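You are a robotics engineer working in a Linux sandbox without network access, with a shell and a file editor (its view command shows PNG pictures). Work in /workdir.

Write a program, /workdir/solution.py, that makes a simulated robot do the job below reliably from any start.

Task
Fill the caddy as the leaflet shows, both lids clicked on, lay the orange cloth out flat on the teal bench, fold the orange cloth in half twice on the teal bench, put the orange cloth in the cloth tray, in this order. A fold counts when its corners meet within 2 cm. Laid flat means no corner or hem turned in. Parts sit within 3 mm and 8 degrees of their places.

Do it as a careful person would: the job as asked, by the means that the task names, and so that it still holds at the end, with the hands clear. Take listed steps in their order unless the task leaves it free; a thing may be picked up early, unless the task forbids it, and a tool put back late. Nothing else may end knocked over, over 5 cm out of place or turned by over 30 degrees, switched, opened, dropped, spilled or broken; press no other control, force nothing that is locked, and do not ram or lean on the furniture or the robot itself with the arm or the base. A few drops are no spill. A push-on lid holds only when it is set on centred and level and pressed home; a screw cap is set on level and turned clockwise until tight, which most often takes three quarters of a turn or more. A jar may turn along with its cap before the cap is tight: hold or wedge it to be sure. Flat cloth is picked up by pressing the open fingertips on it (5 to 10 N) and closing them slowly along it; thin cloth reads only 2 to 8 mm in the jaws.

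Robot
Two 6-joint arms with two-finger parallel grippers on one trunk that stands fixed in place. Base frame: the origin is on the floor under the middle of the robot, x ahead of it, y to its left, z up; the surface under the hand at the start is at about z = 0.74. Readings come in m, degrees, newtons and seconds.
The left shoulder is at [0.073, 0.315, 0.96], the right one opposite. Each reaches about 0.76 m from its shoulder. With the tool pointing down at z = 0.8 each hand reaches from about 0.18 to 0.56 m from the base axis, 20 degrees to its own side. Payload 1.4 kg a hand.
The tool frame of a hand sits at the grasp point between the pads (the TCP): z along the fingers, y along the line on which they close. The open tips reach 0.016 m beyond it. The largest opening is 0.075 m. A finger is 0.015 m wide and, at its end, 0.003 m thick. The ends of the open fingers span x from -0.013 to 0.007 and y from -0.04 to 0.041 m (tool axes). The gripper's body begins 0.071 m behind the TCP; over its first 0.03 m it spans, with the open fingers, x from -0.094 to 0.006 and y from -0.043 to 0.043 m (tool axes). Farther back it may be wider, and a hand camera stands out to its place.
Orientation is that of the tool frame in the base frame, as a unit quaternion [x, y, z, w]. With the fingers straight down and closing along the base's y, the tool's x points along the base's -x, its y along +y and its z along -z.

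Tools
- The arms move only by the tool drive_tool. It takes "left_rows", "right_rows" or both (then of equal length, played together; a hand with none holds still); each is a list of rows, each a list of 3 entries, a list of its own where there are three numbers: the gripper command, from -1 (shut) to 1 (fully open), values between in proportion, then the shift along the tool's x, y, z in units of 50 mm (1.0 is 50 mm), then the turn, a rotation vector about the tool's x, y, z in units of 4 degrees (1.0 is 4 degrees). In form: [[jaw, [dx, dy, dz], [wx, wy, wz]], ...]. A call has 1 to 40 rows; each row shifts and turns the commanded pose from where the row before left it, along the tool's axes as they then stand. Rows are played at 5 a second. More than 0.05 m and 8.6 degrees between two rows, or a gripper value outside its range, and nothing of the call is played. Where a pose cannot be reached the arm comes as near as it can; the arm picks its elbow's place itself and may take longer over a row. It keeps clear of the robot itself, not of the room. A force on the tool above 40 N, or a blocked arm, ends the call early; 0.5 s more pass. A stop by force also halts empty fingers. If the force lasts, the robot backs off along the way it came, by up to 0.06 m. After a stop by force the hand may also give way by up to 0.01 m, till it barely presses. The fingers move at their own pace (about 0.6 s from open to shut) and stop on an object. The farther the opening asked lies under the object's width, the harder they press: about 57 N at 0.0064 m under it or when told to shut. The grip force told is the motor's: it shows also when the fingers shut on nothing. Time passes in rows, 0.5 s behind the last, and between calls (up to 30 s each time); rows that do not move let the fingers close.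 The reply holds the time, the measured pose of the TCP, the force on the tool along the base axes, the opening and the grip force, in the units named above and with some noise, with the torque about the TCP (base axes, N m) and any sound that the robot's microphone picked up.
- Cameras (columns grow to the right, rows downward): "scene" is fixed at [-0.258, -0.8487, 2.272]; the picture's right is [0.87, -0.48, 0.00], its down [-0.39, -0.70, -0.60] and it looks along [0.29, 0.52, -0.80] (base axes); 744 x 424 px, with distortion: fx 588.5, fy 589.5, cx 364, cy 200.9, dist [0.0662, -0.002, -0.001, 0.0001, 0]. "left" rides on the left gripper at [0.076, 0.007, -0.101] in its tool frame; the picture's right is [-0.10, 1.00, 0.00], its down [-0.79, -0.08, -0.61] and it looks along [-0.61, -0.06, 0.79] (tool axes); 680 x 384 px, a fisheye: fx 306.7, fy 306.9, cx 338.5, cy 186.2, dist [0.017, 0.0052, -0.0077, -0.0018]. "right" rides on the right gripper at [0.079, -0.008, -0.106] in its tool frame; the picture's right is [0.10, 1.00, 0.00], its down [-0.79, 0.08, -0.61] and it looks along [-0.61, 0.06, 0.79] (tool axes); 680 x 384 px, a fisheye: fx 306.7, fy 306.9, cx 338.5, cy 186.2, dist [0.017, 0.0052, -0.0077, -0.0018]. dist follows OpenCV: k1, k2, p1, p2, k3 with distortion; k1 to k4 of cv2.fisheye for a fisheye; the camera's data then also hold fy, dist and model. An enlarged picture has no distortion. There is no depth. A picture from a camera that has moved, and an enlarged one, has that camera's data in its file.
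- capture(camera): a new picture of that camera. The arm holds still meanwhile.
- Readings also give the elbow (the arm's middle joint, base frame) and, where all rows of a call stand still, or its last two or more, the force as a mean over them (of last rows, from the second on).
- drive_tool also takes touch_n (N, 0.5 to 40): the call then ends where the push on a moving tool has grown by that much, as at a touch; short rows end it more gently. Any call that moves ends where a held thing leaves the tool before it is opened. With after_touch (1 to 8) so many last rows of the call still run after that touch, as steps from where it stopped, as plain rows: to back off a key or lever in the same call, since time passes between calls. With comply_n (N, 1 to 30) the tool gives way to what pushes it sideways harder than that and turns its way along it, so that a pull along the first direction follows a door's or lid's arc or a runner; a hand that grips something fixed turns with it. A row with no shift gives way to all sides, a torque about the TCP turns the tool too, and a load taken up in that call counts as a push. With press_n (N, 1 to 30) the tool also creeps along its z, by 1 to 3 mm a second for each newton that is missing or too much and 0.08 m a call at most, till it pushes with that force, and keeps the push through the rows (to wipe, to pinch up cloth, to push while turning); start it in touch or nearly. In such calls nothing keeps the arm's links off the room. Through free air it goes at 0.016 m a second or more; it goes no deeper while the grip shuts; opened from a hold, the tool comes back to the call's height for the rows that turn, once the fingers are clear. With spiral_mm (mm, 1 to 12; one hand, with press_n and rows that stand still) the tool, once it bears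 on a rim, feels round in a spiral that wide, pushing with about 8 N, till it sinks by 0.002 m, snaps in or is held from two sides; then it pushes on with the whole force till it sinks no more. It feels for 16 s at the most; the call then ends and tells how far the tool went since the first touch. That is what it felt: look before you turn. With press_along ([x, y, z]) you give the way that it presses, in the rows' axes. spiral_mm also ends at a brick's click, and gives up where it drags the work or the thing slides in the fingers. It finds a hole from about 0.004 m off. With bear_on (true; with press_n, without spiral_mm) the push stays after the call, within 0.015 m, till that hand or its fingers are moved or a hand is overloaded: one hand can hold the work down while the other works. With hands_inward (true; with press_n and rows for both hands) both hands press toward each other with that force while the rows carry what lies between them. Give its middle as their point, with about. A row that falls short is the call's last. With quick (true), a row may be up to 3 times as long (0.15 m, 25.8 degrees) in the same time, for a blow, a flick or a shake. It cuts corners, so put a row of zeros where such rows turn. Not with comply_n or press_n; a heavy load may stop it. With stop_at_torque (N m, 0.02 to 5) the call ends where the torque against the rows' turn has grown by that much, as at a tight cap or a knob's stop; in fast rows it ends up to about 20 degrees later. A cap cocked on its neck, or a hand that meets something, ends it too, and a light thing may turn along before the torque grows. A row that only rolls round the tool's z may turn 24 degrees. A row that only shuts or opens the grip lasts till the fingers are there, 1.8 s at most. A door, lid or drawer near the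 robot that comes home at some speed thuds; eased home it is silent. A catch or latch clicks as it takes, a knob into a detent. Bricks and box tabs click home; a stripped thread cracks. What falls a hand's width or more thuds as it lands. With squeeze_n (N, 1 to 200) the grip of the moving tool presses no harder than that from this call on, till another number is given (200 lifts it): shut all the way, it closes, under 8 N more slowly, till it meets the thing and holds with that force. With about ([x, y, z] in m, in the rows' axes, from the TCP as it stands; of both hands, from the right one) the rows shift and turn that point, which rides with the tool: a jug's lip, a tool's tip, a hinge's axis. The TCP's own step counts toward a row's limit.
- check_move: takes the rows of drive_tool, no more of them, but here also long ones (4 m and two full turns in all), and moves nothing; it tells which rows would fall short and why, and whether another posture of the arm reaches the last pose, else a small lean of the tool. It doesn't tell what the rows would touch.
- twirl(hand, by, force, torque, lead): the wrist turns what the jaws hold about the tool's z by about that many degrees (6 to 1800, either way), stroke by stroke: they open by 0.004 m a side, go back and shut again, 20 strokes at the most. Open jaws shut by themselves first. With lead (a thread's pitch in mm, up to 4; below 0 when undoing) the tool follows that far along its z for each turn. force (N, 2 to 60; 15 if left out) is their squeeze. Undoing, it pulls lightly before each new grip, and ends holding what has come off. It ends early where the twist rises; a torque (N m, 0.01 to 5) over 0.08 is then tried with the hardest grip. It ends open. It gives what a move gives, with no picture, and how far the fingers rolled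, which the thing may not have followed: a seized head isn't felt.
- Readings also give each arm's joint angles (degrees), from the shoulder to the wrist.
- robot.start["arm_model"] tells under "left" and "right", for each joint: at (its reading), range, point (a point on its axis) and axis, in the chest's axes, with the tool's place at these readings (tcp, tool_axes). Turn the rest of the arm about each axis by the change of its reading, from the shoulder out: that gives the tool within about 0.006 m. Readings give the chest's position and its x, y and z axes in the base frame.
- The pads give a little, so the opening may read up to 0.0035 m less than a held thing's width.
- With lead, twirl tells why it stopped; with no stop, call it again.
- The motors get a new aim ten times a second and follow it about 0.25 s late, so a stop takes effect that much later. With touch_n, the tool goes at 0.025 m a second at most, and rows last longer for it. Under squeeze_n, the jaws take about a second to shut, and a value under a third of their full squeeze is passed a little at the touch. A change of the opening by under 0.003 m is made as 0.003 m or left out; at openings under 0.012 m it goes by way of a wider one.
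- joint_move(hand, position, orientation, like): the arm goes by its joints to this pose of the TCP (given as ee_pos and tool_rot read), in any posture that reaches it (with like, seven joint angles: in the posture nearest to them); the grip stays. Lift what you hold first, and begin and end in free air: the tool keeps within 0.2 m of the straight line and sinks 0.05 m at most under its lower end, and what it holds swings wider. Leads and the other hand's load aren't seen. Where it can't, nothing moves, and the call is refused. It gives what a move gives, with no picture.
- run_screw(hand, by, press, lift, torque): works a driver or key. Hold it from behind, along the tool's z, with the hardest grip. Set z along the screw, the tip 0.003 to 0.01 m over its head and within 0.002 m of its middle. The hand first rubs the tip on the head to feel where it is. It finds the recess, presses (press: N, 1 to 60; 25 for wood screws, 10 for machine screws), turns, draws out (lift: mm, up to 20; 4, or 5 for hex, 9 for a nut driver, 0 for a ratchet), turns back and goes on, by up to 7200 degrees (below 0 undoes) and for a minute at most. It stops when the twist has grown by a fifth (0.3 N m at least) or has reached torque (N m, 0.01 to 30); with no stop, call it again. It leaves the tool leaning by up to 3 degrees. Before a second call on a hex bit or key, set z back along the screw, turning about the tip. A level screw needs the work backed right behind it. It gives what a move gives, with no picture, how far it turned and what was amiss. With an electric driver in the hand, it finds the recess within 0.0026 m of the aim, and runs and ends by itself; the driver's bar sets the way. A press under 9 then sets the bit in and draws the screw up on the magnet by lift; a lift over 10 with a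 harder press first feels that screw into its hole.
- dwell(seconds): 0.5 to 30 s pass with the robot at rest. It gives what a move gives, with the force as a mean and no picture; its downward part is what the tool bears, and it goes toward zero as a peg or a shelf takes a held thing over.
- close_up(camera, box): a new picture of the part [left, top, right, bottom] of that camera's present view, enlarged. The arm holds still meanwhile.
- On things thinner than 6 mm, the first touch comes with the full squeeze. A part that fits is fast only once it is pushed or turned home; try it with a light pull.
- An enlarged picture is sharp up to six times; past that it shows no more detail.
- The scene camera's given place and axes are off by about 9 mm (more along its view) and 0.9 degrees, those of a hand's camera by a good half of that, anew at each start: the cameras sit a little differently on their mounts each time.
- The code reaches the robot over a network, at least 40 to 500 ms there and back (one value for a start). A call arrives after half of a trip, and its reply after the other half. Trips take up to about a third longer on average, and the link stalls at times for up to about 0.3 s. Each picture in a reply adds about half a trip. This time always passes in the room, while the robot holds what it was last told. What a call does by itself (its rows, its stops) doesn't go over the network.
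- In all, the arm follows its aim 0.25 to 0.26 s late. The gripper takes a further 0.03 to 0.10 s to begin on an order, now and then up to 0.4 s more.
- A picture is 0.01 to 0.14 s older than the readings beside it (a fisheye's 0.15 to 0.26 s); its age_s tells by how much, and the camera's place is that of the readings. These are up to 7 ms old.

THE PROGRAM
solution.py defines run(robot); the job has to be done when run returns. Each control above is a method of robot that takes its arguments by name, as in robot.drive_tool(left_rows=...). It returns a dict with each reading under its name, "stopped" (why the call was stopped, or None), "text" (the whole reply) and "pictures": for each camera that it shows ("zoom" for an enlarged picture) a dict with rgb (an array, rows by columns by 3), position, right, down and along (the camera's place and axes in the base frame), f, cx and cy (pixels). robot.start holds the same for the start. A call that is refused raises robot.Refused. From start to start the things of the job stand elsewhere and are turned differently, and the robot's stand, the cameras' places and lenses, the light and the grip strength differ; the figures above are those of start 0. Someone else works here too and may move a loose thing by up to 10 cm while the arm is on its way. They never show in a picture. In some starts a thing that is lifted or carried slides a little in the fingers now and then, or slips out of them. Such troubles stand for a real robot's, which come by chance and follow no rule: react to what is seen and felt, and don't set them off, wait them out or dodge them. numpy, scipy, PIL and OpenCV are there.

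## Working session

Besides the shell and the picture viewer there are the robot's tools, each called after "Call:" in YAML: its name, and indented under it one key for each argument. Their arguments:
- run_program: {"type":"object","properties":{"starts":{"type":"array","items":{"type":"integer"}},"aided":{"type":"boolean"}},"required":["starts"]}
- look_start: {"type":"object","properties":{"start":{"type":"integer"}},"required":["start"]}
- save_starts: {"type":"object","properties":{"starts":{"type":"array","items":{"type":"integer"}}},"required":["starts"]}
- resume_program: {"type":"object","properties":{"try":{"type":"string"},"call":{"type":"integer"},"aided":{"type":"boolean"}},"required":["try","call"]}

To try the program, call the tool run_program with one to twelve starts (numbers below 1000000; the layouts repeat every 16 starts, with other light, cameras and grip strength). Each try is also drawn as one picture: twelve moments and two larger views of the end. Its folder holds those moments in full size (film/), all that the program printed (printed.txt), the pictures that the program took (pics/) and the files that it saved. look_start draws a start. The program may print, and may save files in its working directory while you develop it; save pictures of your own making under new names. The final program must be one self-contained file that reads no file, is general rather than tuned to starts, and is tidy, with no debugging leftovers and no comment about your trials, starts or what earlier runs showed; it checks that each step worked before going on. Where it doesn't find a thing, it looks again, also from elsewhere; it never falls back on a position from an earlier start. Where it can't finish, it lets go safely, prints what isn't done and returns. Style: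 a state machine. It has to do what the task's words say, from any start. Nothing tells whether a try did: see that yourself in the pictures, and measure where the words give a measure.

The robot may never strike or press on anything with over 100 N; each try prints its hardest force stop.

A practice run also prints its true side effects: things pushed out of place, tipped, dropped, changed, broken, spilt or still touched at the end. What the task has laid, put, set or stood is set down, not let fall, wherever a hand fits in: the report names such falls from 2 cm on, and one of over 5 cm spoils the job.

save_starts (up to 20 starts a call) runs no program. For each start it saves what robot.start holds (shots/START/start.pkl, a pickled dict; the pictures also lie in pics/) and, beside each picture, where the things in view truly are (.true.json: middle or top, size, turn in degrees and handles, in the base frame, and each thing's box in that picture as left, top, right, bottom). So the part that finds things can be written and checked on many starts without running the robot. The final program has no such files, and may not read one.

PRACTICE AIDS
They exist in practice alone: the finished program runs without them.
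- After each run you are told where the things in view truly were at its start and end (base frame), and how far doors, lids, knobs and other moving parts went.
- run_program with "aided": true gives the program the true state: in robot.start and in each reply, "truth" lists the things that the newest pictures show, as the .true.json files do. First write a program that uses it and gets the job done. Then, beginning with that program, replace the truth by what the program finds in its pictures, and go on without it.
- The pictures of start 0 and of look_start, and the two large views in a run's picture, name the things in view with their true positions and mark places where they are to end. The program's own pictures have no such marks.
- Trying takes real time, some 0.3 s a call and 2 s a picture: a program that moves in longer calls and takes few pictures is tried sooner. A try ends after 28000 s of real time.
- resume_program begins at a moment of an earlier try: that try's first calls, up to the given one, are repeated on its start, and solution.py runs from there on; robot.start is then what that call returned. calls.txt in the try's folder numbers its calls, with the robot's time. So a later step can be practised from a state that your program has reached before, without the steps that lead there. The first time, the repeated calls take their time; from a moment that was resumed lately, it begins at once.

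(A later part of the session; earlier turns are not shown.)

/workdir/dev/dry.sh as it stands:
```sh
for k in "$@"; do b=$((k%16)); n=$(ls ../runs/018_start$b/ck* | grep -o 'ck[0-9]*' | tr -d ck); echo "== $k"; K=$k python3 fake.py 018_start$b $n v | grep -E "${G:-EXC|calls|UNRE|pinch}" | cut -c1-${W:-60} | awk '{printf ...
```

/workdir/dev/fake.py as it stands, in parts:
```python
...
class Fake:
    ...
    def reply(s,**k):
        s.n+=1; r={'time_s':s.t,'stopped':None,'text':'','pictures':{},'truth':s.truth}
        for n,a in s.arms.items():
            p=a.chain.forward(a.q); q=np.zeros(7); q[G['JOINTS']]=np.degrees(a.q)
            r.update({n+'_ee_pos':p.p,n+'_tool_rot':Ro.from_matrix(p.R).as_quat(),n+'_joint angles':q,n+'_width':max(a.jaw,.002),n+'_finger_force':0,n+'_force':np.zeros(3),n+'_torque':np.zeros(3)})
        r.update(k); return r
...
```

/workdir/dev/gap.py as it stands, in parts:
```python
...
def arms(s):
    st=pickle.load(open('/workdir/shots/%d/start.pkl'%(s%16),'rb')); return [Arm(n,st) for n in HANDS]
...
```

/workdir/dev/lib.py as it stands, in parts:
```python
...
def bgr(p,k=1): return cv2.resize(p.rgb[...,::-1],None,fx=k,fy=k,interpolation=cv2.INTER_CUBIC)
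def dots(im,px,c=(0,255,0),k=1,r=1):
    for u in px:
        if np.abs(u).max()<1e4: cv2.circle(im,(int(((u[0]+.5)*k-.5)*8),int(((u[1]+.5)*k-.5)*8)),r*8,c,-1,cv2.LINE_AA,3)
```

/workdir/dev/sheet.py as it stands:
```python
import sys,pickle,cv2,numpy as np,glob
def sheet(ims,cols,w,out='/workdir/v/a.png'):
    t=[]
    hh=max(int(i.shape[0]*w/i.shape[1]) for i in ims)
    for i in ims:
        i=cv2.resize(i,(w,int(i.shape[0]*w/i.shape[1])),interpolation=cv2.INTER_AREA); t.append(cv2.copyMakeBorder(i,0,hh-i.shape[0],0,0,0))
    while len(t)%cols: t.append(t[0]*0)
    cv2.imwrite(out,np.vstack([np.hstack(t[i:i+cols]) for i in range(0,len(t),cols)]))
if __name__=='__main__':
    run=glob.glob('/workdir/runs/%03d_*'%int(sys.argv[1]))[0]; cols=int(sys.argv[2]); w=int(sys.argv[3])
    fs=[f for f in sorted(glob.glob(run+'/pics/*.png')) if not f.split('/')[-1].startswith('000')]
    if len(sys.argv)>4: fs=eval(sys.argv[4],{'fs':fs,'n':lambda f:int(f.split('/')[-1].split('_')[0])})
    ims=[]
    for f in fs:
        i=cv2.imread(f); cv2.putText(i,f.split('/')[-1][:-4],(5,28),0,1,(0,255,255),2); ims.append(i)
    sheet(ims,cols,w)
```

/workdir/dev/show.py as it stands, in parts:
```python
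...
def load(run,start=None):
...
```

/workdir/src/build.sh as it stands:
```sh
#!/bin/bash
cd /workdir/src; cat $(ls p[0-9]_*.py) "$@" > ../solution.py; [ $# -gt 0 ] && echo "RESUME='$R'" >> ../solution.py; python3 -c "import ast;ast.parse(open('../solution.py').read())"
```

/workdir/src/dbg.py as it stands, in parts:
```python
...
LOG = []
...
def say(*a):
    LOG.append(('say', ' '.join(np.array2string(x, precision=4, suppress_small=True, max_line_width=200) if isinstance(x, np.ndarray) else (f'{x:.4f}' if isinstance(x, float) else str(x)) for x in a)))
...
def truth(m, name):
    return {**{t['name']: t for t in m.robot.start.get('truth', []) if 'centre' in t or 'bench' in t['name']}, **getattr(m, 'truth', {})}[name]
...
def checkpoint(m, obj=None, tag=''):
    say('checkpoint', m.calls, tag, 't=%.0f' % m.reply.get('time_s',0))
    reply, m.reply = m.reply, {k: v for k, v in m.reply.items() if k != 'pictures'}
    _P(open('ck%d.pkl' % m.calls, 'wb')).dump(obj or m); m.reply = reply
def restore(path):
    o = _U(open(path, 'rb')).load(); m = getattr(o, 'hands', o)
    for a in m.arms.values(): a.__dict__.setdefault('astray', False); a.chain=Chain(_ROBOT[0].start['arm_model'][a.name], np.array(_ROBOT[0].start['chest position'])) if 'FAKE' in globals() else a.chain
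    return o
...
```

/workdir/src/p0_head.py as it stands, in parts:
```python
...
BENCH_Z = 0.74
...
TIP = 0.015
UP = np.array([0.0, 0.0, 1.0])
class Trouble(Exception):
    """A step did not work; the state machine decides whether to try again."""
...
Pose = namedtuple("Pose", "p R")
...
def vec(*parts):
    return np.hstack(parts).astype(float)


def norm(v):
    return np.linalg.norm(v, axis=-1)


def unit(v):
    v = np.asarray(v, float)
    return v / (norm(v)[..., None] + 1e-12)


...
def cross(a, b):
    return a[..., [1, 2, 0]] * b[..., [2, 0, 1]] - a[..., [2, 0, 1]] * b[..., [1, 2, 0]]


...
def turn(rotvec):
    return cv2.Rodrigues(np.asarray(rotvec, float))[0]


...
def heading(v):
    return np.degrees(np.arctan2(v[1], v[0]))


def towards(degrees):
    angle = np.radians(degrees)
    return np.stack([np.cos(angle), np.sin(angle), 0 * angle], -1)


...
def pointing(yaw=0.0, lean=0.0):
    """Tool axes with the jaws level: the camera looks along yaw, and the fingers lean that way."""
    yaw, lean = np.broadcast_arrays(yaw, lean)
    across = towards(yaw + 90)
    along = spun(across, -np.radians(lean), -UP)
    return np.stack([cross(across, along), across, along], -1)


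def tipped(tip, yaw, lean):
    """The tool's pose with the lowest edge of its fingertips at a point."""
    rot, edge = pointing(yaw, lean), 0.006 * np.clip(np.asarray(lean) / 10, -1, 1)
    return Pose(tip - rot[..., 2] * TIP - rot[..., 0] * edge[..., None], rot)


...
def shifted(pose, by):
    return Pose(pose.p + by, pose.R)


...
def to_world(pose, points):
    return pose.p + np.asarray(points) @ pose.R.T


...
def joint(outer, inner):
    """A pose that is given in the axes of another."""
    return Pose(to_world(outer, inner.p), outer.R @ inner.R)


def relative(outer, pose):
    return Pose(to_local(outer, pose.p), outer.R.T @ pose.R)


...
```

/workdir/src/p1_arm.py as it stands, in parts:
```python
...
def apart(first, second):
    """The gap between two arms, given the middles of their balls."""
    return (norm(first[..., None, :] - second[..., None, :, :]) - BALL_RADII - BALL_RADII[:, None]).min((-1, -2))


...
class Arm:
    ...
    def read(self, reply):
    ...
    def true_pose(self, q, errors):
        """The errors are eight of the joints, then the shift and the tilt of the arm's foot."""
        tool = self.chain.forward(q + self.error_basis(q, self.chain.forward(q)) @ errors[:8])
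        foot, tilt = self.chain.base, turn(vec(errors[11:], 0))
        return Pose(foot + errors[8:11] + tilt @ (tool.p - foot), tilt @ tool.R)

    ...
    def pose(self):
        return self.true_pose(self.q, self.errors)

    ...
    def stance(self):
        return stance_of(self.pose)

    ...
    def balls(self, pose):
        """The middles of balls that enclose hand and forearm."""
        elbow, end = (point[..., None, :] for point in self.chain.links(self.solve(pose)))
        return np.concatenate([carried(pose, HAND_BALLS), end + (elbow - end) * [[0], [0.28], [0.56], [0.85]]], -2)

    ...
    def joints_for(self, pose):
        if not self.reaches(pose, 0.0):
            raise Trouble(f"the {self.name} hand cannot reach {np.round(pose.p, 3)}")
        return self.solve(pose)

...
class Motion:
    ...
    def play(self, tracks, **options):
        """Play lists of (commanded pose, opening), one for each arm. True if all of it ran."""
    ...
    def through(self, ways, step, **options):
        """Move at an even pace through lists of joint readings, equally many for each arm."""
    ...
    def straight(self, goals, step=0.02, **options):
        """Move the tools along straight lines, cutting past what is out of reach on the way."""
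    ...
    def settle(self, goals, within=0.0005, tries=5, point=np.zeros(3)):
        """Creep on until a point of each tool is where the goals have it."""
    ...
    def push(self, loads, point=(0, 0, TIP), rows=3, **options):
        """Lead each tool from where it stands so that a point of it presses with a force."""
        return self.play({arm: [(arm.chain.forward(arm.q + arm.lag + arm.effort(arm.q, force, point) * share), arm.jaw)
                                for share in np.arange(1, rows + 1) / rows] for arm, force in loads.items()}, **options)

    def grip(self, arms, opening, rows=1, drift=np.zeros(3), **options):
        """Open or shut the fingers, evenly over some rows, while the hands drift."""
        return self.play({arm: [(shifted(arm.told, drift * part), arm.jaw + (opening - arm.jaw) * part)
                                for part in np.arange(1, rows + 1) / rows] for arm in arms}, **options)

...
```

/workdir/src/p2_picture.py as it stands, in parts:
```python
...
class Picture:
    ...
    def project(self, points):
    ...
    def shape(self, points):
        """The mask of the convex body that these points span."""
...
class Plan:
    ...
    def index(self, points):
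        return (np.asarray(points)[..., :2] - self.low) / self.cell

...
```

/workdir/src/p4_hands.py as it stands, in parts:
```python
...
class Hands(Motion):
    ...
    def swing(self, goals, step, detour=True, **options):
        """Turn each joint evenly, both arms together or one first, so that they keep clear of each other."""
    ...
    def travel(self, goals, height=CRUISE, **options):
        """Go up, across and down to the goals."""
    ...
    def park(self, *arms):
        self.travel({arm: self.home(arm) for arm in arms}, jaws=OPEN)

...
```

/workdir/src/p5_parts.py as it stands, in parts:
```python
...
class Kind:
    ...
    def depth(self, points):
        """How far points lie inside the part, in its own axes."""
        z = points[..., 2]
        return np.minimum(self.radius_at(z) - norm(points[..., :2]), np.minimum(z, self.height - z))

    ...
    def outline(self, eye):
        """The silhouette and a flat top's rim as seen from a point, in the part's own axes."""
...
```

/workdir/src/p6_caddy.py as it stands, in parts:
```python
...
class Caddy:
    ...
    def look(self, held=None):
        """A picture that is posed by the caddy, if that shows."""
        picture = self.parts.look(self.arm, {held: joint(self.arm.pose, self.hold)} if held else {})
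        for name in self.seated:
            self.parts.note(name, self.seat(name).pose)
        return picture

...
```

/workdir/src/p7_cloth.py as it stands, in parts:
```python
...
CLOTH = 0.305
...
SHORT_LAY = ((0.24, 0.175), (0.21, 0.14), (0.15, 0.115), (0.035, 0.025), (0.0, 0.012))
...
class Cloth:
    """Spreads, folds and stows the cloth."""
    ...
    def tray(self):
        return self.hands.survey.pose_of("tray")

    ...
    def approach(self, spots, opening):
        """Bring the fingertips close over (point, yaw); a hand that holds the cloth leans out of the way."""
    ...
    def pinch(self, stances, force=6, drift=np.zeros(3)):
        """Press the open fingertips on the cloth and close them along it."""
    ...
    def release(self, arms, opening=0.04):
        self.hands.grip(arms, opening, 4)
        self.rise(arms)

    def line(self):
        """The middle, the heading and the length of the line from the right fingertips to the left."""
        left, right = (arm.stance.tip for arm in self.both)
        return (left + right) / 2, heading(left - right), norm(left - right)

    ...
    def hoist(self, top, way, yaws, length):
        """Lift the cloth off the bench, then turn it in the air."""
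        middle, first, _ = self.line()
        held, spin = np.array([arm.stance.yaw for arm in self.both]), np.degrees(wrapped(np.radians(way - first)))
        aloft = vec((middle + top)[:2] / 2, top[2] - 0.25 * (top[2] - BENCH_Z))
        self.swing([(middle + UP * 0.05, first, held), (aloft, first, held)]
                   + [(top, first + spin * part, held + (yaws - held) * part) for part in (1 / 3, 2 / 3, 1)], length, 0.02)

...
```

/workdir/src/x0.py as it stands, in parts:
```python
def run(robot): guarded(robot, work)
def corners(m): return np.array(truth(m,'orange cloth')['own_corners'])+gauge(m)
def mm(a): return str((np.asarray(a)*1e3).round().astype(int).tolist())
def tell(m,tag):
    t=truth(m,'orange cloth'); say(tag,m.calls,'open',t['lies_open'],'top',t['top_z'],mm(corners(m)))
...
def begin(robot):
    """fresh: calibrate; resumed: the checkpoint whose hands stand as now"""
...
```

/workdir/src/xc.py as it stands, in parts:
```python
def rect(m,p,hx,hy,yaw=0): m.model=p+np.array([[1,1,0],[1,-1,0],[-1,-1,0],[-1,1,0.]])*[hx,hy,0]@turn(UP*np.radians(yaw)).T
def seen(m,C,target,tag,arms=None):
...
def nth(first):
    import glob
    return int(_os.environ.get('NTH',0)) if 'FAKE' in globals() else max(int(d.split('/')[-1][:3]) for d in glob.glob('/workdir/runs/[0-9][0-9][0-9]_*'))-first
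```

View /workdir/v/a.png

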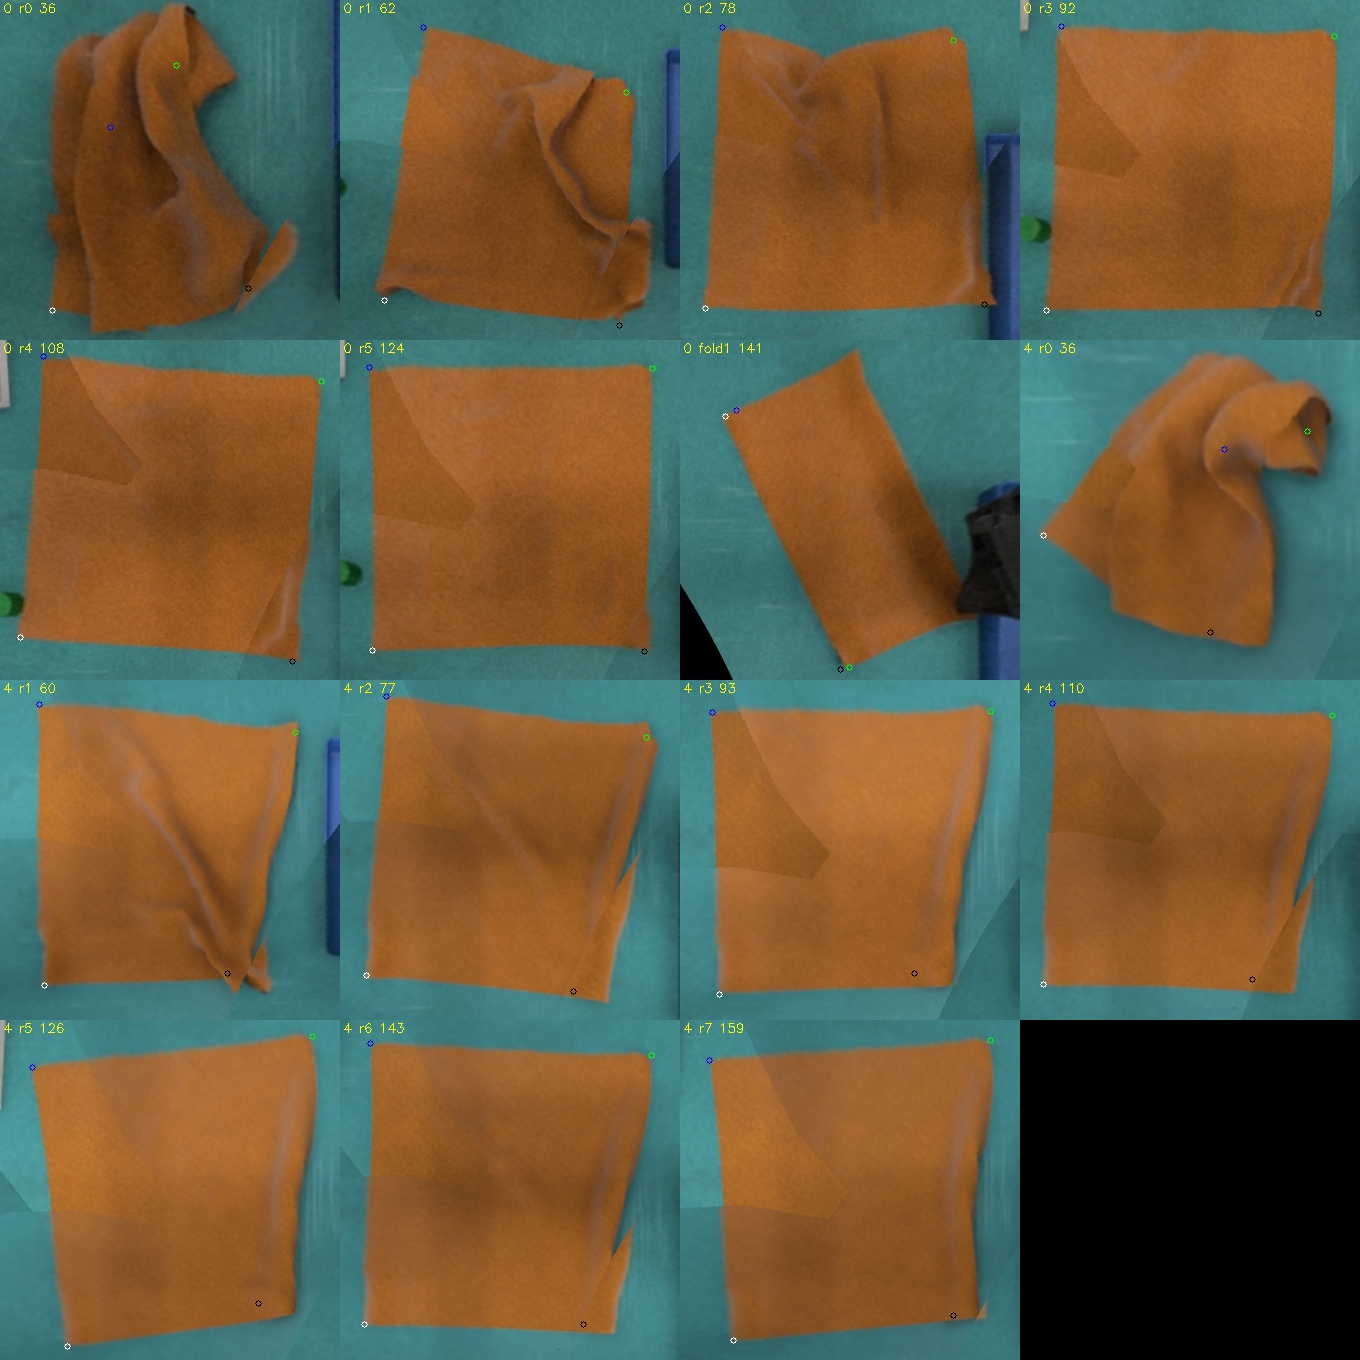

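```bash
cd /workdir/dev; cat > cl.py <<'E'
from show import *
import sys
ims=[]
for a in sys.argv[1].split(','):
    r,s,n=a.split(':'); LOG,calls,P=load(int(r),s); p=P[int(n)]; im=bgr(p)
    t=p.truth.get('orange cloth')
    cv2.putText(im,a,(5,20),0,.6,(0,255,255),1); ims.append(im)
sheet(ims,int(sys.argv[3]) if len(sys.argv)>3 else 2,int(sys.argv[2]))
E
python3 cl.py 69:0:145,69:16:129,69:48:153,69:0:155 680; cat lib.py | head -40; python3 - <<'E'
import json
print([t for t in json.load(open('/workdir/shots/0/pics/000_scene.true.json'))['things'] if 'orange' in t['name']])
E
```

```text
import glob,pickle,sys,time
for f in sorted(glob.glob('/workdir/src/p[0-9]_*.py')): exec(compile(open(f).read(),f,'exec'))
np.set_printoptions(precision=2,suppress=True,linewidth=190)
from sheet import sheet
def tr(T,name): return [t for t in T if t['name']==name][-1]
def bgr(p,k=1): return cv2.resize(p.rgb[...,::-1],None,fx=k,fy=k,interpolation=cv2.INTER_CUBIC)
def dots(im,px,c=(0,255,0),k=1,r=1):
    for u in px:
        if np.abs(u).max()<1e4: cv2.circle(im,(int(((u[0]+.5)*k-.5)*8),int(((u[1]+.5)*k-.5)*8)),r*8,c,-1,cv2.LINE_AA,3)
[{'name': 'orange cloth', 'centre': [0.378, -0.047, 0.756], 'corners': [[0.438, 0.027, 0.743], [0.263, 0.033, 0.743], [0.265, -0.105, 0.749], [0.478, -0.084, 0.759]], 'top_z': 0.797, 'own_corners': [[0.403, -0.012, 0.741], [0.451, -0.062, 0.741], [0.28, -0.117, 0.741], [0.263, 0.033, 0.743]], 'lies_open': 0.31, 'box': [391, 216, 457, 274]}]
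```

View /workdir/v/a.png

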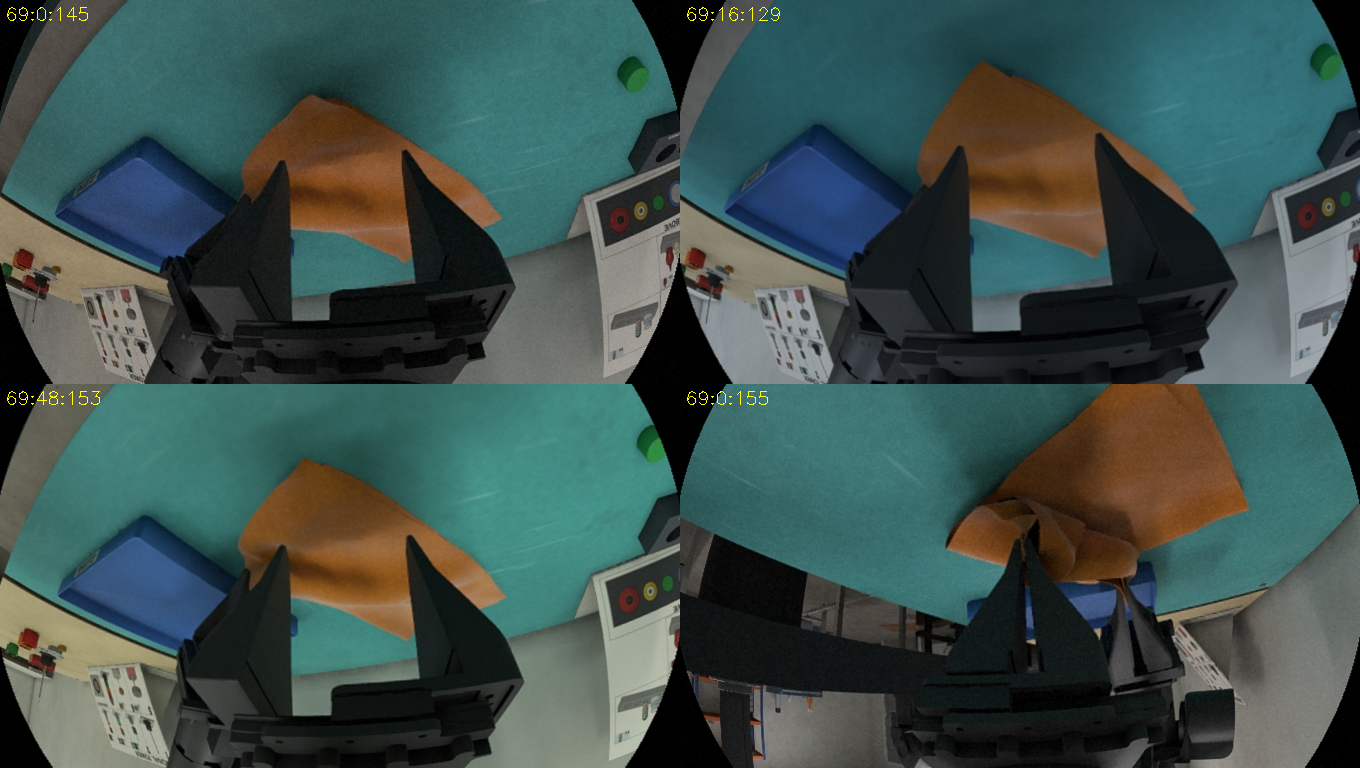

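```bash
cd /workdir/src; cat > x7.py <<'E'

def closeup(m,arm,point,h=70):
    p=m.look(arm); u=p.project(point).clip([h+1,h*.6+1],[678-h,382-h*.6]); m.look(arm,[u[0]-h,u[1]-h*.6,u[0]+h,u[1]+h*.6])
def down(m,arm,goal,force,point):
    hover=shifted(goal,UP*.012); m.travel({arm:shifted(goal,UP*.05)},.82,rest=1); m.straight({arm:hover},.012,rest=1); m.settle({arm:hover},.001,3); m.straight({arm:goal},.004); m.push({arm:-force*UP},point)
def scoop(m,arm,edge,out,yaw,opening,roll,force,outside,keep):
    rot=turn(cross(UP,out)*np.radians(roll))@pointing(yaw); side=np.sign(rot[:,1]@out); pt=vec(0,side*opening/2,TIP)
    m.grip([arm],opening); down(m,arm,Pose(edge+out*outside-rot@pt,rot),force,pt); a=to_world(arm.pose,pt); r0=np.degrees(np.arcsin(-side*arm.pose.R[2,1]))
    m.grip([arm],0.,int(opening/.004)+1,-out*opening/2*keep); m.grip([arm],0.,2)
    say('scoop',m.calls,'o%.0f r%.0f f%.0f'%(opening*1e3,roll,force),'roll %.1f'%r0,'start',mm([(a-edge)@out,a[2]-BENCH_Z]),'end',mm((arm.stance.tip-edge)@out),'w%.1f'%(arm.width*1e3))
def natural(m,arm,edge,out,inside,lean,force,opening=.05):
    m.grip([arm],opening); down(m,arm,tipped(edge-out*inside+UP*.001,heading(-out),lean),force,(0,0,TIP))
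    m.grip([arm],0.,int(opening/.004)+1); m.grip([arm],0.,2)
    say('natural',m.calls,'in%.0f l%.0f f%.0f'%(inside*1e3,lean,force),'end',mm((arm.stance.tip-edge)@out),'w%.1f'%(arm.width*1e3))
def work(robot):
    m=begin(robot); m.maps={}; m.snaps=0; C=Cloth(m); L=m.left; k=nth(75)
    C.release([m.right]); m.park(m.right); s=m.strip
    side=int(np.argmax(s.middles@towards(m.way+90))); a,b=s.corners[side],s.corners[(side+1)%4]; out=cross(unit(b-a),UP); yaw=heading(out)-90
    tell(m,'strip'); say('edge',mm(a),mm(b),mm((corners(m)-a)@out))
    tests=[[lambda e:scoop(m,L,e,out,yaw,.04,5,4,.006,1),lambda e:scoop(m,L,e,out,yaw,.04,0,6,.006,1),lambda e:scoop(m,L,e,out,yaw,.028,8,4,.006,1)],
           [lambda e:natural(m,L,e,out,.012,0,18),lambda e:natural(m,L,e,out,.0,0,8),lambda e:natural(m,L,e,out,.003,12,8)]][k%2]
    for part,test in zip((.5,.25,.72),tests):
        e=a+(b-a)*part; test(e); p=L.pose; m.straight({L:shifted(p,UP*.035)},.008,rest=1); say(' lifted w%.1f'%(L.width*1e3)); closeup(m,L,L.stance.tip-UP*.015,90)
        m.straight({L:shifted(p,UP*.006+out*.01)},.008); C.release([L]); tell(m,' after')
E
R=069_start0/ck141 ./build.sh dbg.py x0.py xc.py x7.py; ls ../runs | tail -3; tail -3 ../runs/069_start0/calls.txt; sed -n 141,143p ../runs/069_start0/calls.txt | cut -c1-100
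```

```text
074_start4
074_start5
074_start9
199 454.2 s capture
200 455.7 s drive_tool
201 455.9 s capture
141 302.6 s capture
142 309.5 s drive_tool
143 312.1 s drive_tool
```

Call:
resume_program:
  try: "069_start0"
  call: 141
  aided: true

```text
start 0: the program ran to its end; ended at 343 s after 23 calls; force stops 0; side effects: none; picture: runs/075_start0/film.png
truly, at the start (base frame, m): blue pump dispenser middle [0.301, 0.291, 0.777], turned 115.0 degrees; white swab tube middle [0.367, 0.352, 0.779], turned 116.0 degrees; yellow cleaner dropper middle [0.385, 0.423, 0.785], turned -160.0 degrees; red dust blower middle [0.371, 0.285, 0.79], turned 88.0 degrees; steel dispenser lid middle [0.235, 0.328, 0.747], turned -95.0 degrees; green tube lid middle [0.36, 0.19, 0.747], turned -172.0 degrees; orange cloth middle [0.378, -0.047, 0.756], its own corners [[0.403, -0.012, 0.741], [0.451, -0.062, 0.741], [0.28, -0.117, 0.741], [0.263, 0.033, 0.743]], 31% lying open; teal bench top [0.49, 0.1, 0.74], turned -90.0 degrees; cloth tray top [0.385, -0.3, 0.744], turned -90.0 degrees; cleaning caddy middle [0.485, 0.36, 0.753], turned -90.0 degrees; cloth tray middle [0.385, -0.3, 0.752], turned -90.0 degrees
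truly, at the end (base frame, m): blue pump dispenser middle [0.301, 0.291, 0.777], turned 115.0 degrees; white swab tube middle [0.367, 0.352, 0.779], turned 116.0 degrees; yellow cleaner dropper middle [0.385, 0.423, 0.785], turned -160.0 degrees; red dust blower middle [0.371, 0.285, 0.79], turned 88.0 degrees; steel dispenser lid middle [0.235, 0.328, 0.747], turned -95.0 degrees; green tube lid middle [0.365, 0.198, 0.747], turned -145.0 degrees; orange cloth middle [0.474, -0.031, 0.743], its own corners [[0.597, 0.088, 0.741], [0.312, -0.039, 0.749], [0.312, -0.004, 0.748], [0.548, 0.101, 0.742]], 48% lying open; teal bench top [0.49, 0.1, 0.74], turned -90.0 degrees; cloth tray top [0.385, -0.3, 0.744], turned -90.0 degrees; cloth tray middle [0.385, -0.3, 0.752], turned -90.0 degrees; cleaning caddy middle [0.485, 0.36, 0.753], turned -90.0 degrees; leaflet middle [0.657, 0.419, 0.873], turned -84.0 degrees
EXC Trouble('the left hand cannot reach [0.526 0.056 0.805]')
```

Call:
resume_program:
  try: "069_start0"
  call: 141
  aided: true

```text
start 0: the program ran to its end; ended at 347 s after 23 calls; force stops 0; side effects: none; picture: runs/076_start0/film.png
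truly, at the start (base frame, m): blue pump dispenser middle [0.301, 0.291, 0.777], turned 115.0 degrees; white swab tube middle [0.367, 0.352, 0.779], turned 116.0 degrees; yellow cleaner dropper middle [0.385, 0.423, 0.785], turned -160.0 degrees; red dust blower middle [0.371, 0.285, 0.79], turned 88.0 degrees; steel dispenser lid middle [0.235, 0.328, 0.747], turned -95.0 degrees; green tube lid middle [0.36, 0.19, 0.747], turned -172.0 degrees; orange cloth middle [0.378, -0.047, 0.756], its own corners [[0.403, -0.012, 0.741], [0.451, -0.062, 0.741], [0.28, -0.117, 0.741], [0.263, 0.033, 0.743]], 31% lying open; teal bench top [0.49, 0.1, 0.74], turned -90.0 degrees; cloth tray top [0.385, -0.3, 0.744], turned -90.0 degrees; cleaning caddy middle [0.485, 0.36, 0.753], turned -90.0 degrees; cloth tray middle [0.385, -0.3, 0.752], turned -90.0 degrees
truly, at the end (base frame, m): blue pump dispenser middle [0.301, 0.291, 0.777], turned 115.0 degrees; white swab tube middle [0.367, 0.352, 0.779], turned 116.0 degrees; red dust blower middle [0.371, 0.285, 0.79], turned 88.0 degrees; steel dispenser lid middle [0.235, 0.328, 0.747], turned -95.0 degrees; green tube lid middle [0.365, 0.198, 0.747], turned -145.0 degrees; orange cloth middle [0.474, -0.031, 0.743], its own corners [[0.597, 0.088, 0.741], [0.313, -0.038, 0.75], [0.317, -0.004, 0.75], [0.557, 0.109, 0.742]], 51% lying open; teal bench top [0.49, 0.1, 0.74], turned -90.0 degrees; cloth tray top [0.385, -0.3, 0.744], turned -90.0 degrees; cloth tray middle [0.385, -0.3, 0.752], turned -90.0 degrees; cleaning caddy middle [0.485, 0.36, 0.753], turned -90.0 degrees; leaflet middle [0.657, 0.419, 0.873], turned -84.0 degrees
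EXC Trouble('the left hand cannot reach [0.52  0.069 0.806]')
```

```bash
cd /workdir; cat runs/07[56]_*/say.txt | cut -c1-200
```

```text
  drop 141 r 28/5 w1.9 [376, -150, 752]
strip 145 open 0.5000 top 0.7570 [[600, 89, 741], [313, -38, 748], [310, -27, 751], [593, 101, 742]]
edge [589, 103, 740] [313, -32, 740] [-17, -6, 5, -3]
scoop 156 o40 r5 f4 roll 4.6 start [7, -1] end -18 w1.9
 lifted w1.9
  drop 160 l 26/-1 w1.9 [454, 24, 746]
 after 162 open 0.4800 top 0.7600 [[600, 89, 741], [315, -38, 749], [315, -3, 748], [551, 102, 742]]
EXC Trouble('the left hand cannot reach [0.526 0.056 0.805]') [('work', 2010), ('<lambda>', 2007), ('scoop', 1995), ('down', 1992), ('travel', 1094), ('straight', 467), ('joints_for', 335)]
  drop 141 r 28/5 w1.9 [376, -150, 752]
strip 145 open 0.5000 top 0.7570 [[600, 89, 741], [313, -38, 748], [310, -27, 751], [593, 101, 742]]
edge [589, 103, 740] [313, -32, 740] [-17, -6, 5, -3]
natural 156 in12 l0 f18 end -10 w2.2
 lifted w2.2
  drop 160 l -64/-0 w2.2 [450, 31, 745]
 after 162 open 0.5100 top 0.7640 [[600, 89, 741], [316, -37, 750], [320, -3, 750], [560, 110, 742]]
EXC Trouble('the left hand cannot reach [0.52  0.069 0.806]') [('work', 2010), ('<lambda>', 2008), ('natural', 1999), ('down', 1992), ('travel', 1094), ('straight', 467), ('joints_for', 335)]
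```

```bash
cd /workdir/src; python3 - <<'E'
s=open('x7.py').read()
s=s[:s.index('def work')]
s+='''
def fold1(m,C,shape,delta,way=0.):
    ends=shape.middles[[3,1]]; ends+=unit(ends[::-1]-ends)*[[.012],[.012]]; ends-=unit(shape.middles[2]-shape.middles[0])*delta
    C.pinch(C.approach({arm:(end,heading(ends[0]-ends[1])) for arm,end in zip(C.both,ends)},.05))
    centre=vec(.42,max(0,C.tray.p[1]+.25),BENCH_Z)
    stops=[(centre+towards(way+90)*(back-CLOTH/4)+UP*height,way,np.array([way,way])) for back,height in SHORT_LAY]
    length=C.line()[2]+.003; C.hoist(*stops[0],length); C.swing(stops[1:],length,.012); C.release(C.both); return centre
def work(robot):
    m=begin(robot); m.maps={}; m.snaps=0; C=Cloth(m); L=m.left
    tell(m,'flat'); c=fold1(m,C,m.flat,.009); rect(m,c,.152,.076,0); m.strip=seen(m,C,c,'fold1'); tell(m,'strip'); say(mm(m.strip.corners)); checkpoint(m,tag='strip')
'''
open('x7.py','w').write(s)
E
R=069_start0/ck124 ./build.sh dbg.py x0.py xc.py x7.py; cat ../dev/fake.py | head -60
```

```text
"""kinematic dry run: python3 fake.py RUN_START CALL"""
import sys,pickle,os,numpy as np,copy
from scipy.spatial.transform import Rotation as Ro
G={'__name__':'sol','FAKE':int(os.environ.get('K',0))}; exec(compile(open('/workdir/solution.py').read(),'solution.py','exec'),G)
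class Fake:
    class Refused(Exception): pass
    def __init__(s,run,call):
        LOG=pickle.load(open(f'/workdir/runs/{run}/log.pkl','rb')); C=[e for e in LOG if e[0]=='call' and e[1]<=call]
        st=pickle.load(open('/workdir/shots/%d/start.pkl'%(int(run.split('start')[1])%16),'rb'))
        s.start={**st,**[e[4] for e in C if 'left_ee_pos' in e[4]][-1]}; s.start['pictures']=st['pictures']; s.t=0; s.n=0
        s.arms={n:G['Arm'](n,st) for n in ('left','right')}
        for a in s.arms.values(): a.read(s.start); a.told=a.chain.forward(a.q)
        s.truth=[t for e in C for t in e[4].get('truth',[])]
    def reply(s,**k):
        s.n+=1; r={'time_s':s.t,'stopped':None,'text':'','pictures':{},'truth':s.truth}
        for n,a in s.arms.items():
            p=a.chain.forward(a.q); q=np.zeros(7); q[G['JOINTS']]=np.degrees(a.q)
            r.update({n+'_ee_pos':p.p,n+'_tool_rot':Ro.from_matrix(p.R).as_quat(),n+'_joint angles':q,n+'_width':max(a.jaw,.002),n+'_finger_force':0,n+'_force':np.zeros(3),n+'_torque':np.zeros(3)})
        r.update(k); return r
    def drive_tool(s,**k):
        for n,a in s.arms.items():
            rows=k.get(n+'_rows') or []
            for j,d,w in rows:
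                a.told=G['Pose'](a.told.p+a.told.R@np.array(d)*.05,a.told.R@G['turn'](np.radians(w)*4)); a.jaw=(j+1)/2*.075
                q=a.chain.inverse(a.told)
                if a.chain.room(q)<-.01: print('UNREACHABLE',s.n,n,a.told.p)
                else: a.q=a.q+np.sign(q-a.q)*np.maximum(np.abs(q-a.q)-a.drag[1],0)
            if rows: dt=len(rows)*.2
        s.t+=dt+.8; return s.reply()
    def joint_move(s,hand,position,orientation,like=None):
        a=s.arms[hand]; a.told=G['Pose'](np.array(position),Ro.from_quat(orientation).as_matrix()); return s.reply()
    def dwell(s,seconds): s.t+=seconds; return s.reply()
    def pic(s,camera):
        d=dict(s.start['pictures'][camera])
        if camera in s.arms:
            a=s.arms[camera]; t=a.chain.forward(a.q); R=t.R@a.mount.R
            d.update(position=t.p+t.R@a.mount.p,right=R[:,0],down=R[:,1],along=R[:,2])
        return d
    def capture(s,camera): return s.reply(pictures={camera:s.pic(camera)})
    def close_up(s,camera,box): return s.reply(pictures={'zoom':s.pic(camera)})
os.makedirs('/tmp/fake',exist_ok=True); os.chdir('/tmp/fake')
r=Fake(sys.argv[1],int(sys.argv[2])); G['run'](r); print('calls',r.n,'t %.0f'%r.t)
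if len(sys.argv)>3: print(open('say.txt').read())
```

Call:
resume_program:
  try: "069_start0"
  call: 124
  aided: true

```text
start 0: the program ran to its end; ended at 295 s after 14 calls; force stops 0; side effects: wiping cloth is still touched; picture: runs/077_start0/film.png
truly, at the start (base frame, m): blue pump dispenser middle [0.301, 0.291, 0.777], turned 115.0 degrees; white swab tube middle [0.367, 0.352, 0.779], turned 116.0 degrees; yellow cleaner dropper middle [0.385, 0.423, 0.785], turned -160.0 degrees; red dust blower middle [0.371, 0.285, 0.79], turned 88.0 degrees; steel dispenser lid middle [0.235, 0.328, 0.747], turned -95.0 degrees; green tube lid middle [0.36, 0.19, 0.747], turned -172.0 degrees; orange cloth middle [0.378, -0.047, 0.756], its own corners [[0.403, -0.012, 0.741], [0.451, -0.062, 0.741], [0.28, -0.117, 0.741], [0.263, 0.033, 0.743]], 31% lying open; teal bench top [0.49, 0.1, 0.74], turned -90.0 degrees; cloth tray top [0.385, -0.3, 0.744], turned -90.0 degrees; cleaning caddy middle [0.485, 0.36, 0.753], turned -90.0 degrees; cloth tray middle [0.385, -0.3, 0.752], turned -90.0 degrees
truly, at the end (base frame, m): blue pump dispenser middle [0.301, 0.291, 0.777], turned 115.0 degrees; white swab tube middle [0.367, 0.352, 0.779], turned 116.0 degrees; yellow cleaner dropper middle [0.385, 0.423, 0.785], turned -160.0 degrees; red dust blower middle [0.371, 0.285, 0.79], turned 88.0 degrees; steel dispenser lid middle [0.235, 0.328, 0.747], turned -95.0 degrees; green tube lid middle [0.365, 0.198, 0.747], turned -144.0 degrees; orange cloth middle [0.412, 0.16, 0.848], its own corners [[0.561, 0.158, 0.752], [0.273, 0.133, 0.778], [0.26, 0.161, 0.804], [0.563, 0.16, 0.784]], 13% lying open; teal bench top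 [0.49, 0.1, 0.74], turned -90.0 degrees; cloth tray top [0.385, -0.3, 0.744], turned -90.0 degrees; cleaning caddy middle [0.485, 0.36, 0.753], turned -90.0 degrees; leaflet middle [0.657, 0.419, 0.873], turned -84.0 degrees
EXC Trouble('a move was stopped: stopped in row 5 (left hand): the arm was blocked (arm near the other arm); the commanded pose is now the measured one')
```

```bash
cd /workdir; cat runs/077_*/say.txt | cut -c1-200
```

```text
flat 124 open 0.9900 top 0.7480 [[598, 173, 741], [597, -143, 741], [281, -134, 747], [282, 170, 741]]
  pinch 133 l 91/-0 w2.4 [0, 0, 0] r 91/0 w2.4 [-2, 0, -2]
EXC Trouble('a move was stopped: stopped in row 5 (left hand): the arm was blocked (arm near the other arm); the commanded pose is now the measured one') [('work', 2011), ('fold1', 2008), ('swing', 17
```

```bash
cd /workdir/src; sed -i 's/def fold1(m,C,shape,delta,way=0.)/def fold1(m,C,shape,delta,way=28.)/; s/centre=vec(.42,max(0,C.tray.p\[1\]+.25),BENCH_Z)/centre=vec(.43,max(-.01,C.tray.p[1]+.27),BENCH_Z)/; s/rect(m,c,.152,.076,0)/m.way=28.; rect(m,c,.152,.076,28)/' x7.py; R=069_start0/ck124 ./build.sh dbg.py x0.py xc.py x7.py
```

```text
(no output)
```

Call:
resume_program:
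  try: "069_start0"
  call: 124
  aided: true

```text
start 0: the program ran to its end; ended at 305 s after 21 calls; force stops 0; side effects: none; picture: runs/078_start0/film.png
truly, at the start (base frame, m): blue pump dispenser middle [0.301, 0.291, 0.777], turned 115.0 degrees; white swab tube middle [0.367, 0.352, 0.779], turned 116.0 degrees; yellow cleaner dropper middle [0.385, 0.423, 0.785], turned -160.0 degrees; red dust blower middle [0.371, 0.285, 0.79], turned 88.0 degrees; steel dispenser lid middle [0.235, 0.328, 0.747], turned -95.0 degrees; green tube lid middle [0.36, 0.19, 0.747], turned -172.0 degrees; orange cloth middle [0.378, -0.047, 0.756], its own corners [[0.403, -0.012, 0.741], [0.451, -0.062, 0.741], [0.28, -0.117, 0.741], [0.263, 0.033, 0.743]], 31% lying open; teal bench top [0.49, 0.1, 0.74], turned -90.0 degrees; cloth tray top [0.385, -0.3, 0.744], turned -90.0 degrees; cleaning caddy middle [0.485, 0.36, 0.753], turned -90.0 degrees; cloth tray middle [0.385, -0.3, 0.752], turned -90.0 degrees
truly, at the end (base frame, m): blue pump dispenser middle [0.301, 0.291, 0.777], turned 115.0 degrees; white swab tube middle [0.367, 0.352, 0.779], turned 116.0 degrees; yellow cleaner dropper middle [0.385, 0.423, 0.785], turned -160.0 degrees; red dust blower middle [0.371, 0.285, 0.79], turned 88.0 degrees; steel dispenser lid middle [0.235, 0.328, 0.747], turned -95.0 degrees; green tube lid middle [0.371, 0.206, 0.747], turned -107.0 degrees; orange cloth middle [0.442, -0.022, 0.742], its own corners [[0.553, 0.116, 0.741], [0.27, -0.012, 0.75], [0.278, -0.034, 0.749], [0.559, 0.097, 0.745]], 53% lying open; teal bench top [0.49, 0.1, 0.74], turned -90.0 degrees; cloth tray top [0.385, -0.3, 0.744], turned -90.0 degrees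; cloth tray middle [0.385, -0.3, 0.752], turned -90.0 degrees; cleaning caddy middle [0.485, 0.36, 0.753], turned -90.0 degrees
```

```bash
cd /workdir; cat runs/078_*/say.txt | cut -c1-200
```

```text
flat 124 open 0.9900 top 0.7480 [[598, 173, 741], [597, -143, 741], [281, -134, 747], [282, 170, 741]]
  pinch 134 l 91/0 w1.9 [-1, 0, 1] r 91/0 w1.9 [-1, 1, -1]
  drop 136 l 4/35 w1.9 [585, -14, 750] r 28/1 w1.9 [342, -141, 751]
fold1 145 open 0.53 top 15 A0.54 U0.546 len [172, 323, 147, 303] span [168, 183, 172, 171] gaps [20, 23]
strip 145 open 0.5300 top 0.7550 [[556, 117, 741], [273, -11, 750], [281, -33, 749], [562, 98, 745]]
[[269, -7, 740], [339, -164, 740], [622, -8, 740], [545, 117, 740]]
checkpoint 145 strip t=0
```

```bash
cd /workdir/dev; python3 - <<'E'
from show import *
LOG,calls,P=load(78,0); print(list(P)); ims=[]
for n in list(P)[:2]:
    p=P[n]; c=np.array([e for e in LOG if e[0]=='see'][-1][5]); u=p.project(c); im=bgr(p,3); dots(im,u,(0,255,0),3,2)
    m=p.project(c.mean(0)+[.02,-.05,0]).astype(int)*3; ims.append(im[max(m[1]-380,0):m[1]+380,max(m[0]-480,0):m[0]+480])
h=min(i.shape[0] for i in ims); cv2.imwrite('/workdir/v/a.png',cv2.resize(np.hstack([i[:h] for i in ims]),None,fx=.75,fy=.75))
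E
```

```text
[141, 142, 144, 145]
```

View /workdir/v/a.png

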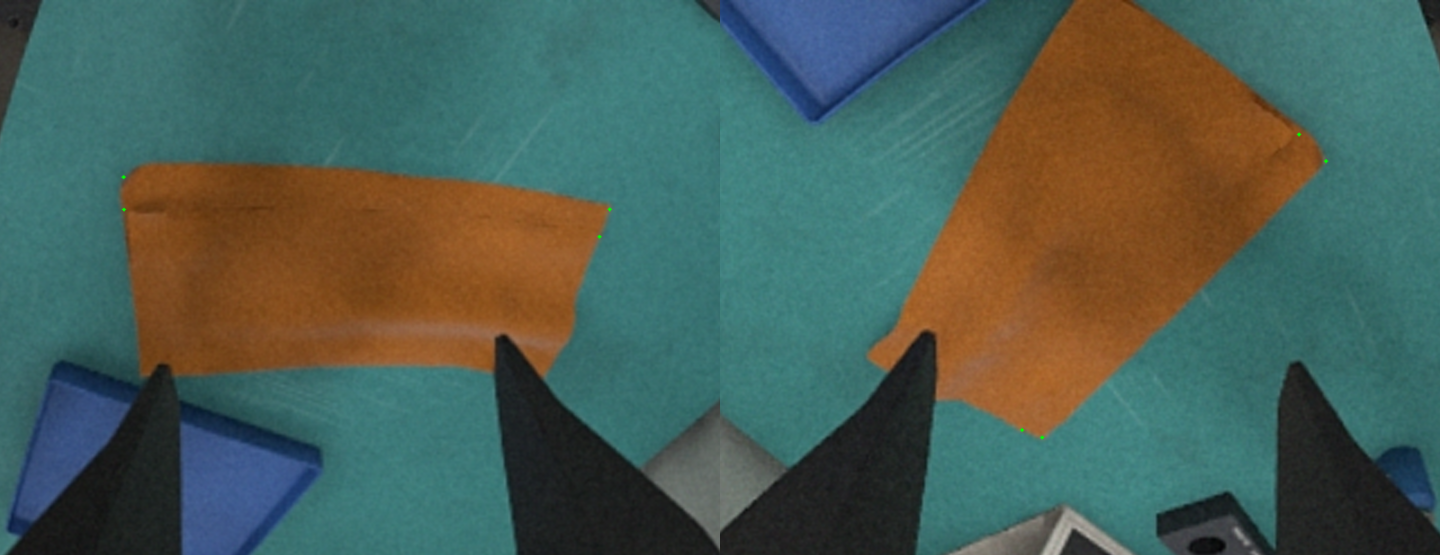

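```bash
cd /workdir/src; python3 - <<'E'
s=open('x7.py').read()
s=s[:s.index('def work')]
s+='''
def pair(m,C,stops,step,stretch=0.):
    middle,way,length=C.line(); frame=Pose(middle,turn(UP*np.radians(way))); grips={a:relative(frame,a.pose) for a in C.both}
    knots=np.array([vec(middle,way,0,0)]+[vec(*s,stretch) for s in stops]); knots[:,3]=np.unwrap(knots[:,3],period=360)
    pts=np.vstack([np.linspace(a,b,int(norm((b-a)[:3])/.03)+2)[1:] for a,b in zip(knots,knots[1:])])
    ways={a:[a.joints_for(joint(Pose(k[:3],turn(UP*np.radians(k[3]))@turn([np.radians(k[4]),0,0])),shifted(g,vec(sd*k[5],0,0)))) for k in pts] for (a,g),sd in zip(grips.items(),(.5,-.5))}
    say('  pair gap',mm(min(apart(*[a.balls(a.true_pose(w[i],a.errors)) for a,w in ways.items()]) for i in range(len(pts)))))
    if not m.through(ways,step,rest=1): raise Trouble('stopped '+m.reply['text'][:200])
def gaps(m,tag,way):
    c=corners(m); F=np.array([towards(way),towards(way+90),UP]).T; d=norm(c[:,None]-c[None]); say(tag,m.calls,'max',mm(d.max()),mm((c-c.mean(0)*[1,1,0]-UP*BENCH_Z)@F),'top',mm(truth(m,'orange cloth')['top_z']-.74))
def fold2(m,C,s,kind,lay):
    L,R=C.both; side=int(np.argmax(s.middles@towards(m.way+90))); a,b=s.corners[side],s.corners[(side+1)%4]; out=cross(unit(b-a),UP); way=heading(out)-90; along=towards(way)
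    mid=(s.middles[(side+1)%4]+s.middles[(side+3)%4])/2; near=s.outline[np.abs((s.outline-mid)@along)<.02]; depth=(near-mid)@out
    edge,crease=mid+out*depth[depth>0].mean(),mid+out*depth[depth<0].mean(); say('edge',mm(edge),mm(crease),'true mid',mm((corners(m)-mid)@along))
    goals={R:tipped(crease+out*.012+UP*.001,way+90,22)}; op=.05
    if kind=='B': goals[L]=tipped(edge-out*.007+UP*.001,way-90,22); drift=0*UP
    else:
        op=.04; rot=turn(cross(UP,out)*np.radians(7))@pointing(way); goals[L]=Pose(edge+out*.006-rot@vec(0,op/2,TIP),rot); drift=-out*.026
    say('gap',mm(apart(L.balls(goals[L]),R.balls(goals[R]))))
    up=lambda h:{a:shifted(g,UP*h) for a,g in goals.items()}
    m.travel(up(.05),.86,jaws=op,rest=1); m.straight(up(.014),.012,rest=1); m.settle(up(.014),.0012,3); m.straight(goals,.004); m.push({L:-5*UP,R:-6*UP})
    n=11; m.play({a:[(shifted(a.told,d*p),op*(1-p)) for p in np.arange(1,n+1)/n] for a,d in ((L,drift),(R,0*UP))}); m.grip(C.both,0.,2)
    say('pinched',m.calls,'w',mm([L.width*10,R.width*10]),'L',mm((L.stance.tip-edge)@np.array([along,out]).T),'R',mm((R.stance.tip-crease)@np.array([along,out]).T))
    middle,hd,_=C.line(); centre=vec(.41,middle[1],BENCH_Z); hd2=90+m.way*.5; fw=towards(hd2-90)
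    pair(m,C,[(middle+UP*.06,hd,0),(middle+UP*.19,hd,-12)],.012,.004); closeup(m,L,L.stance.tip-UP*.03,150); gaps(m,'hung',way)
    pair(m,C,[(centre+fw*(back-CLOTH/4)+UP*h,hd2,t) for back,h,t in lay],.012); m.look(L); gaps(m,'laid',hd2-90)
    m.grip(C.both,.04,4); m.straight({a:shifted(a.pose,UP*.07) for a in C.both},.01); m.way=hd2-90; return centre
def work(robot):
    m=begin(robot); C=Cloth(m); k=nth(79)
    if 'FAKE' in globals(): m.maps={}; m.way=28.; rect(m,vec(.43,-.01,.74),.152,.076,28); m.strip=seen(m,C,C.site,'x'); m.truth={'orange cloth':{'own_corners':m.model,'top_z':0},'cleaning caddy':{'centre':[0,0]},'cloth tray':{'centre':[0,0]}}
    c=fold2(m,C,m.strip,'BA'[k%2],((.2,.18,-10),(.18,.145,-10),(.13,.11,-10),(.035,.03,-5),(0,.015,0)))
    rect(m,c,.076,.076,m.way); m.packet=seen(m,C,c,'fold2'); gaps(m,'free',m.way); checkpoint(m,tag='packet')
'''
open('x7.py','w').write(s)
E
R=078_start0/ck145 ./build.sh dbg.py x0.py xc.py x7.py; cd ../dev; for n in 0 1; do NTH=$n G="EXC|UNR|calls|gap |edge" W=150 bash dry.sh 0; done
```

```text
== 0
EXC AttributeError("'Hands' object has no attribute 'snaps'") | calls 1 t 4 | EXC AttributeError("'Hands' object has no attribute 'snaps'") [('work', 2038), ('seen', 1962), ('see', 1689), ('travel', 1093), ('swing', 1084), ('thr | 
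== 0
EXC AttributeError("'Hands' object has no attribute 'snaps'") | calls 1 t 4 | EXC AttributeError("'Hands' object has no attribute 'snaps'") [('work', 2038), ('seen', 1962), ('see', 1689), ('travel', 1093), ('swing', 1084), ('thr | 
```

```bash
cd /workdir/src; python3 - <<'E'
s=open('dbg.py').read()
s=s.replace("    for a in m.arms.values(): a.__dict__","    m.__dict__.setdefault('maps',{}); m.__dict__.setdefault('snaps',0)\n    for a in m.arms.values(): a.__dict__")
open('dbg.py','w').write(s)
E
R=078_start0/ck145 ./build.sh dbg.py x0.py xc.py x7.py; cd ../dev; for n in 0 1; do NTH=$n G="EXC|UNR|calls|gap |edge" W=150 bash dry.sh 0; done
```

```text
== 0
calls 28 t 47 | edge [394, 57, 740] [466, -77, 740] true mid [555, 555, 251, 251] | gap 3 |   pair gap 12 |   pair gap 14 | 
== 0
calls 28 t 48 | edge [394, 57, 740] [466, -77, 740] true mid [555, 555, 251, 251] | gap -15 |   pair gap -30 |   pair gap -27 | 
```

```bash
cd /workdir/src; sed -i "s/way+90,22)}; op/way+90,23 if kind=='B' else 36)}; op/; s/np.radians(7))@pointing(way)/np.radians(10))@pointing(way)/" x7.py; R=078_start0/ck145 ./build.sh dbg.py x0.py xc.py x7.py; cd ../dev; for n in 1; do NTH=$n G="EXC|UNR|calls|gap |edge" W=150 bash dry.sh 0; done
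```

```text
== 0
calls 28 t 47 | edge [394, 57, 740] [466, -77, 740] true mid [555, 555, 251, 251] | gap 16 |   pair gap 3 |   pair gap 5 | 
```

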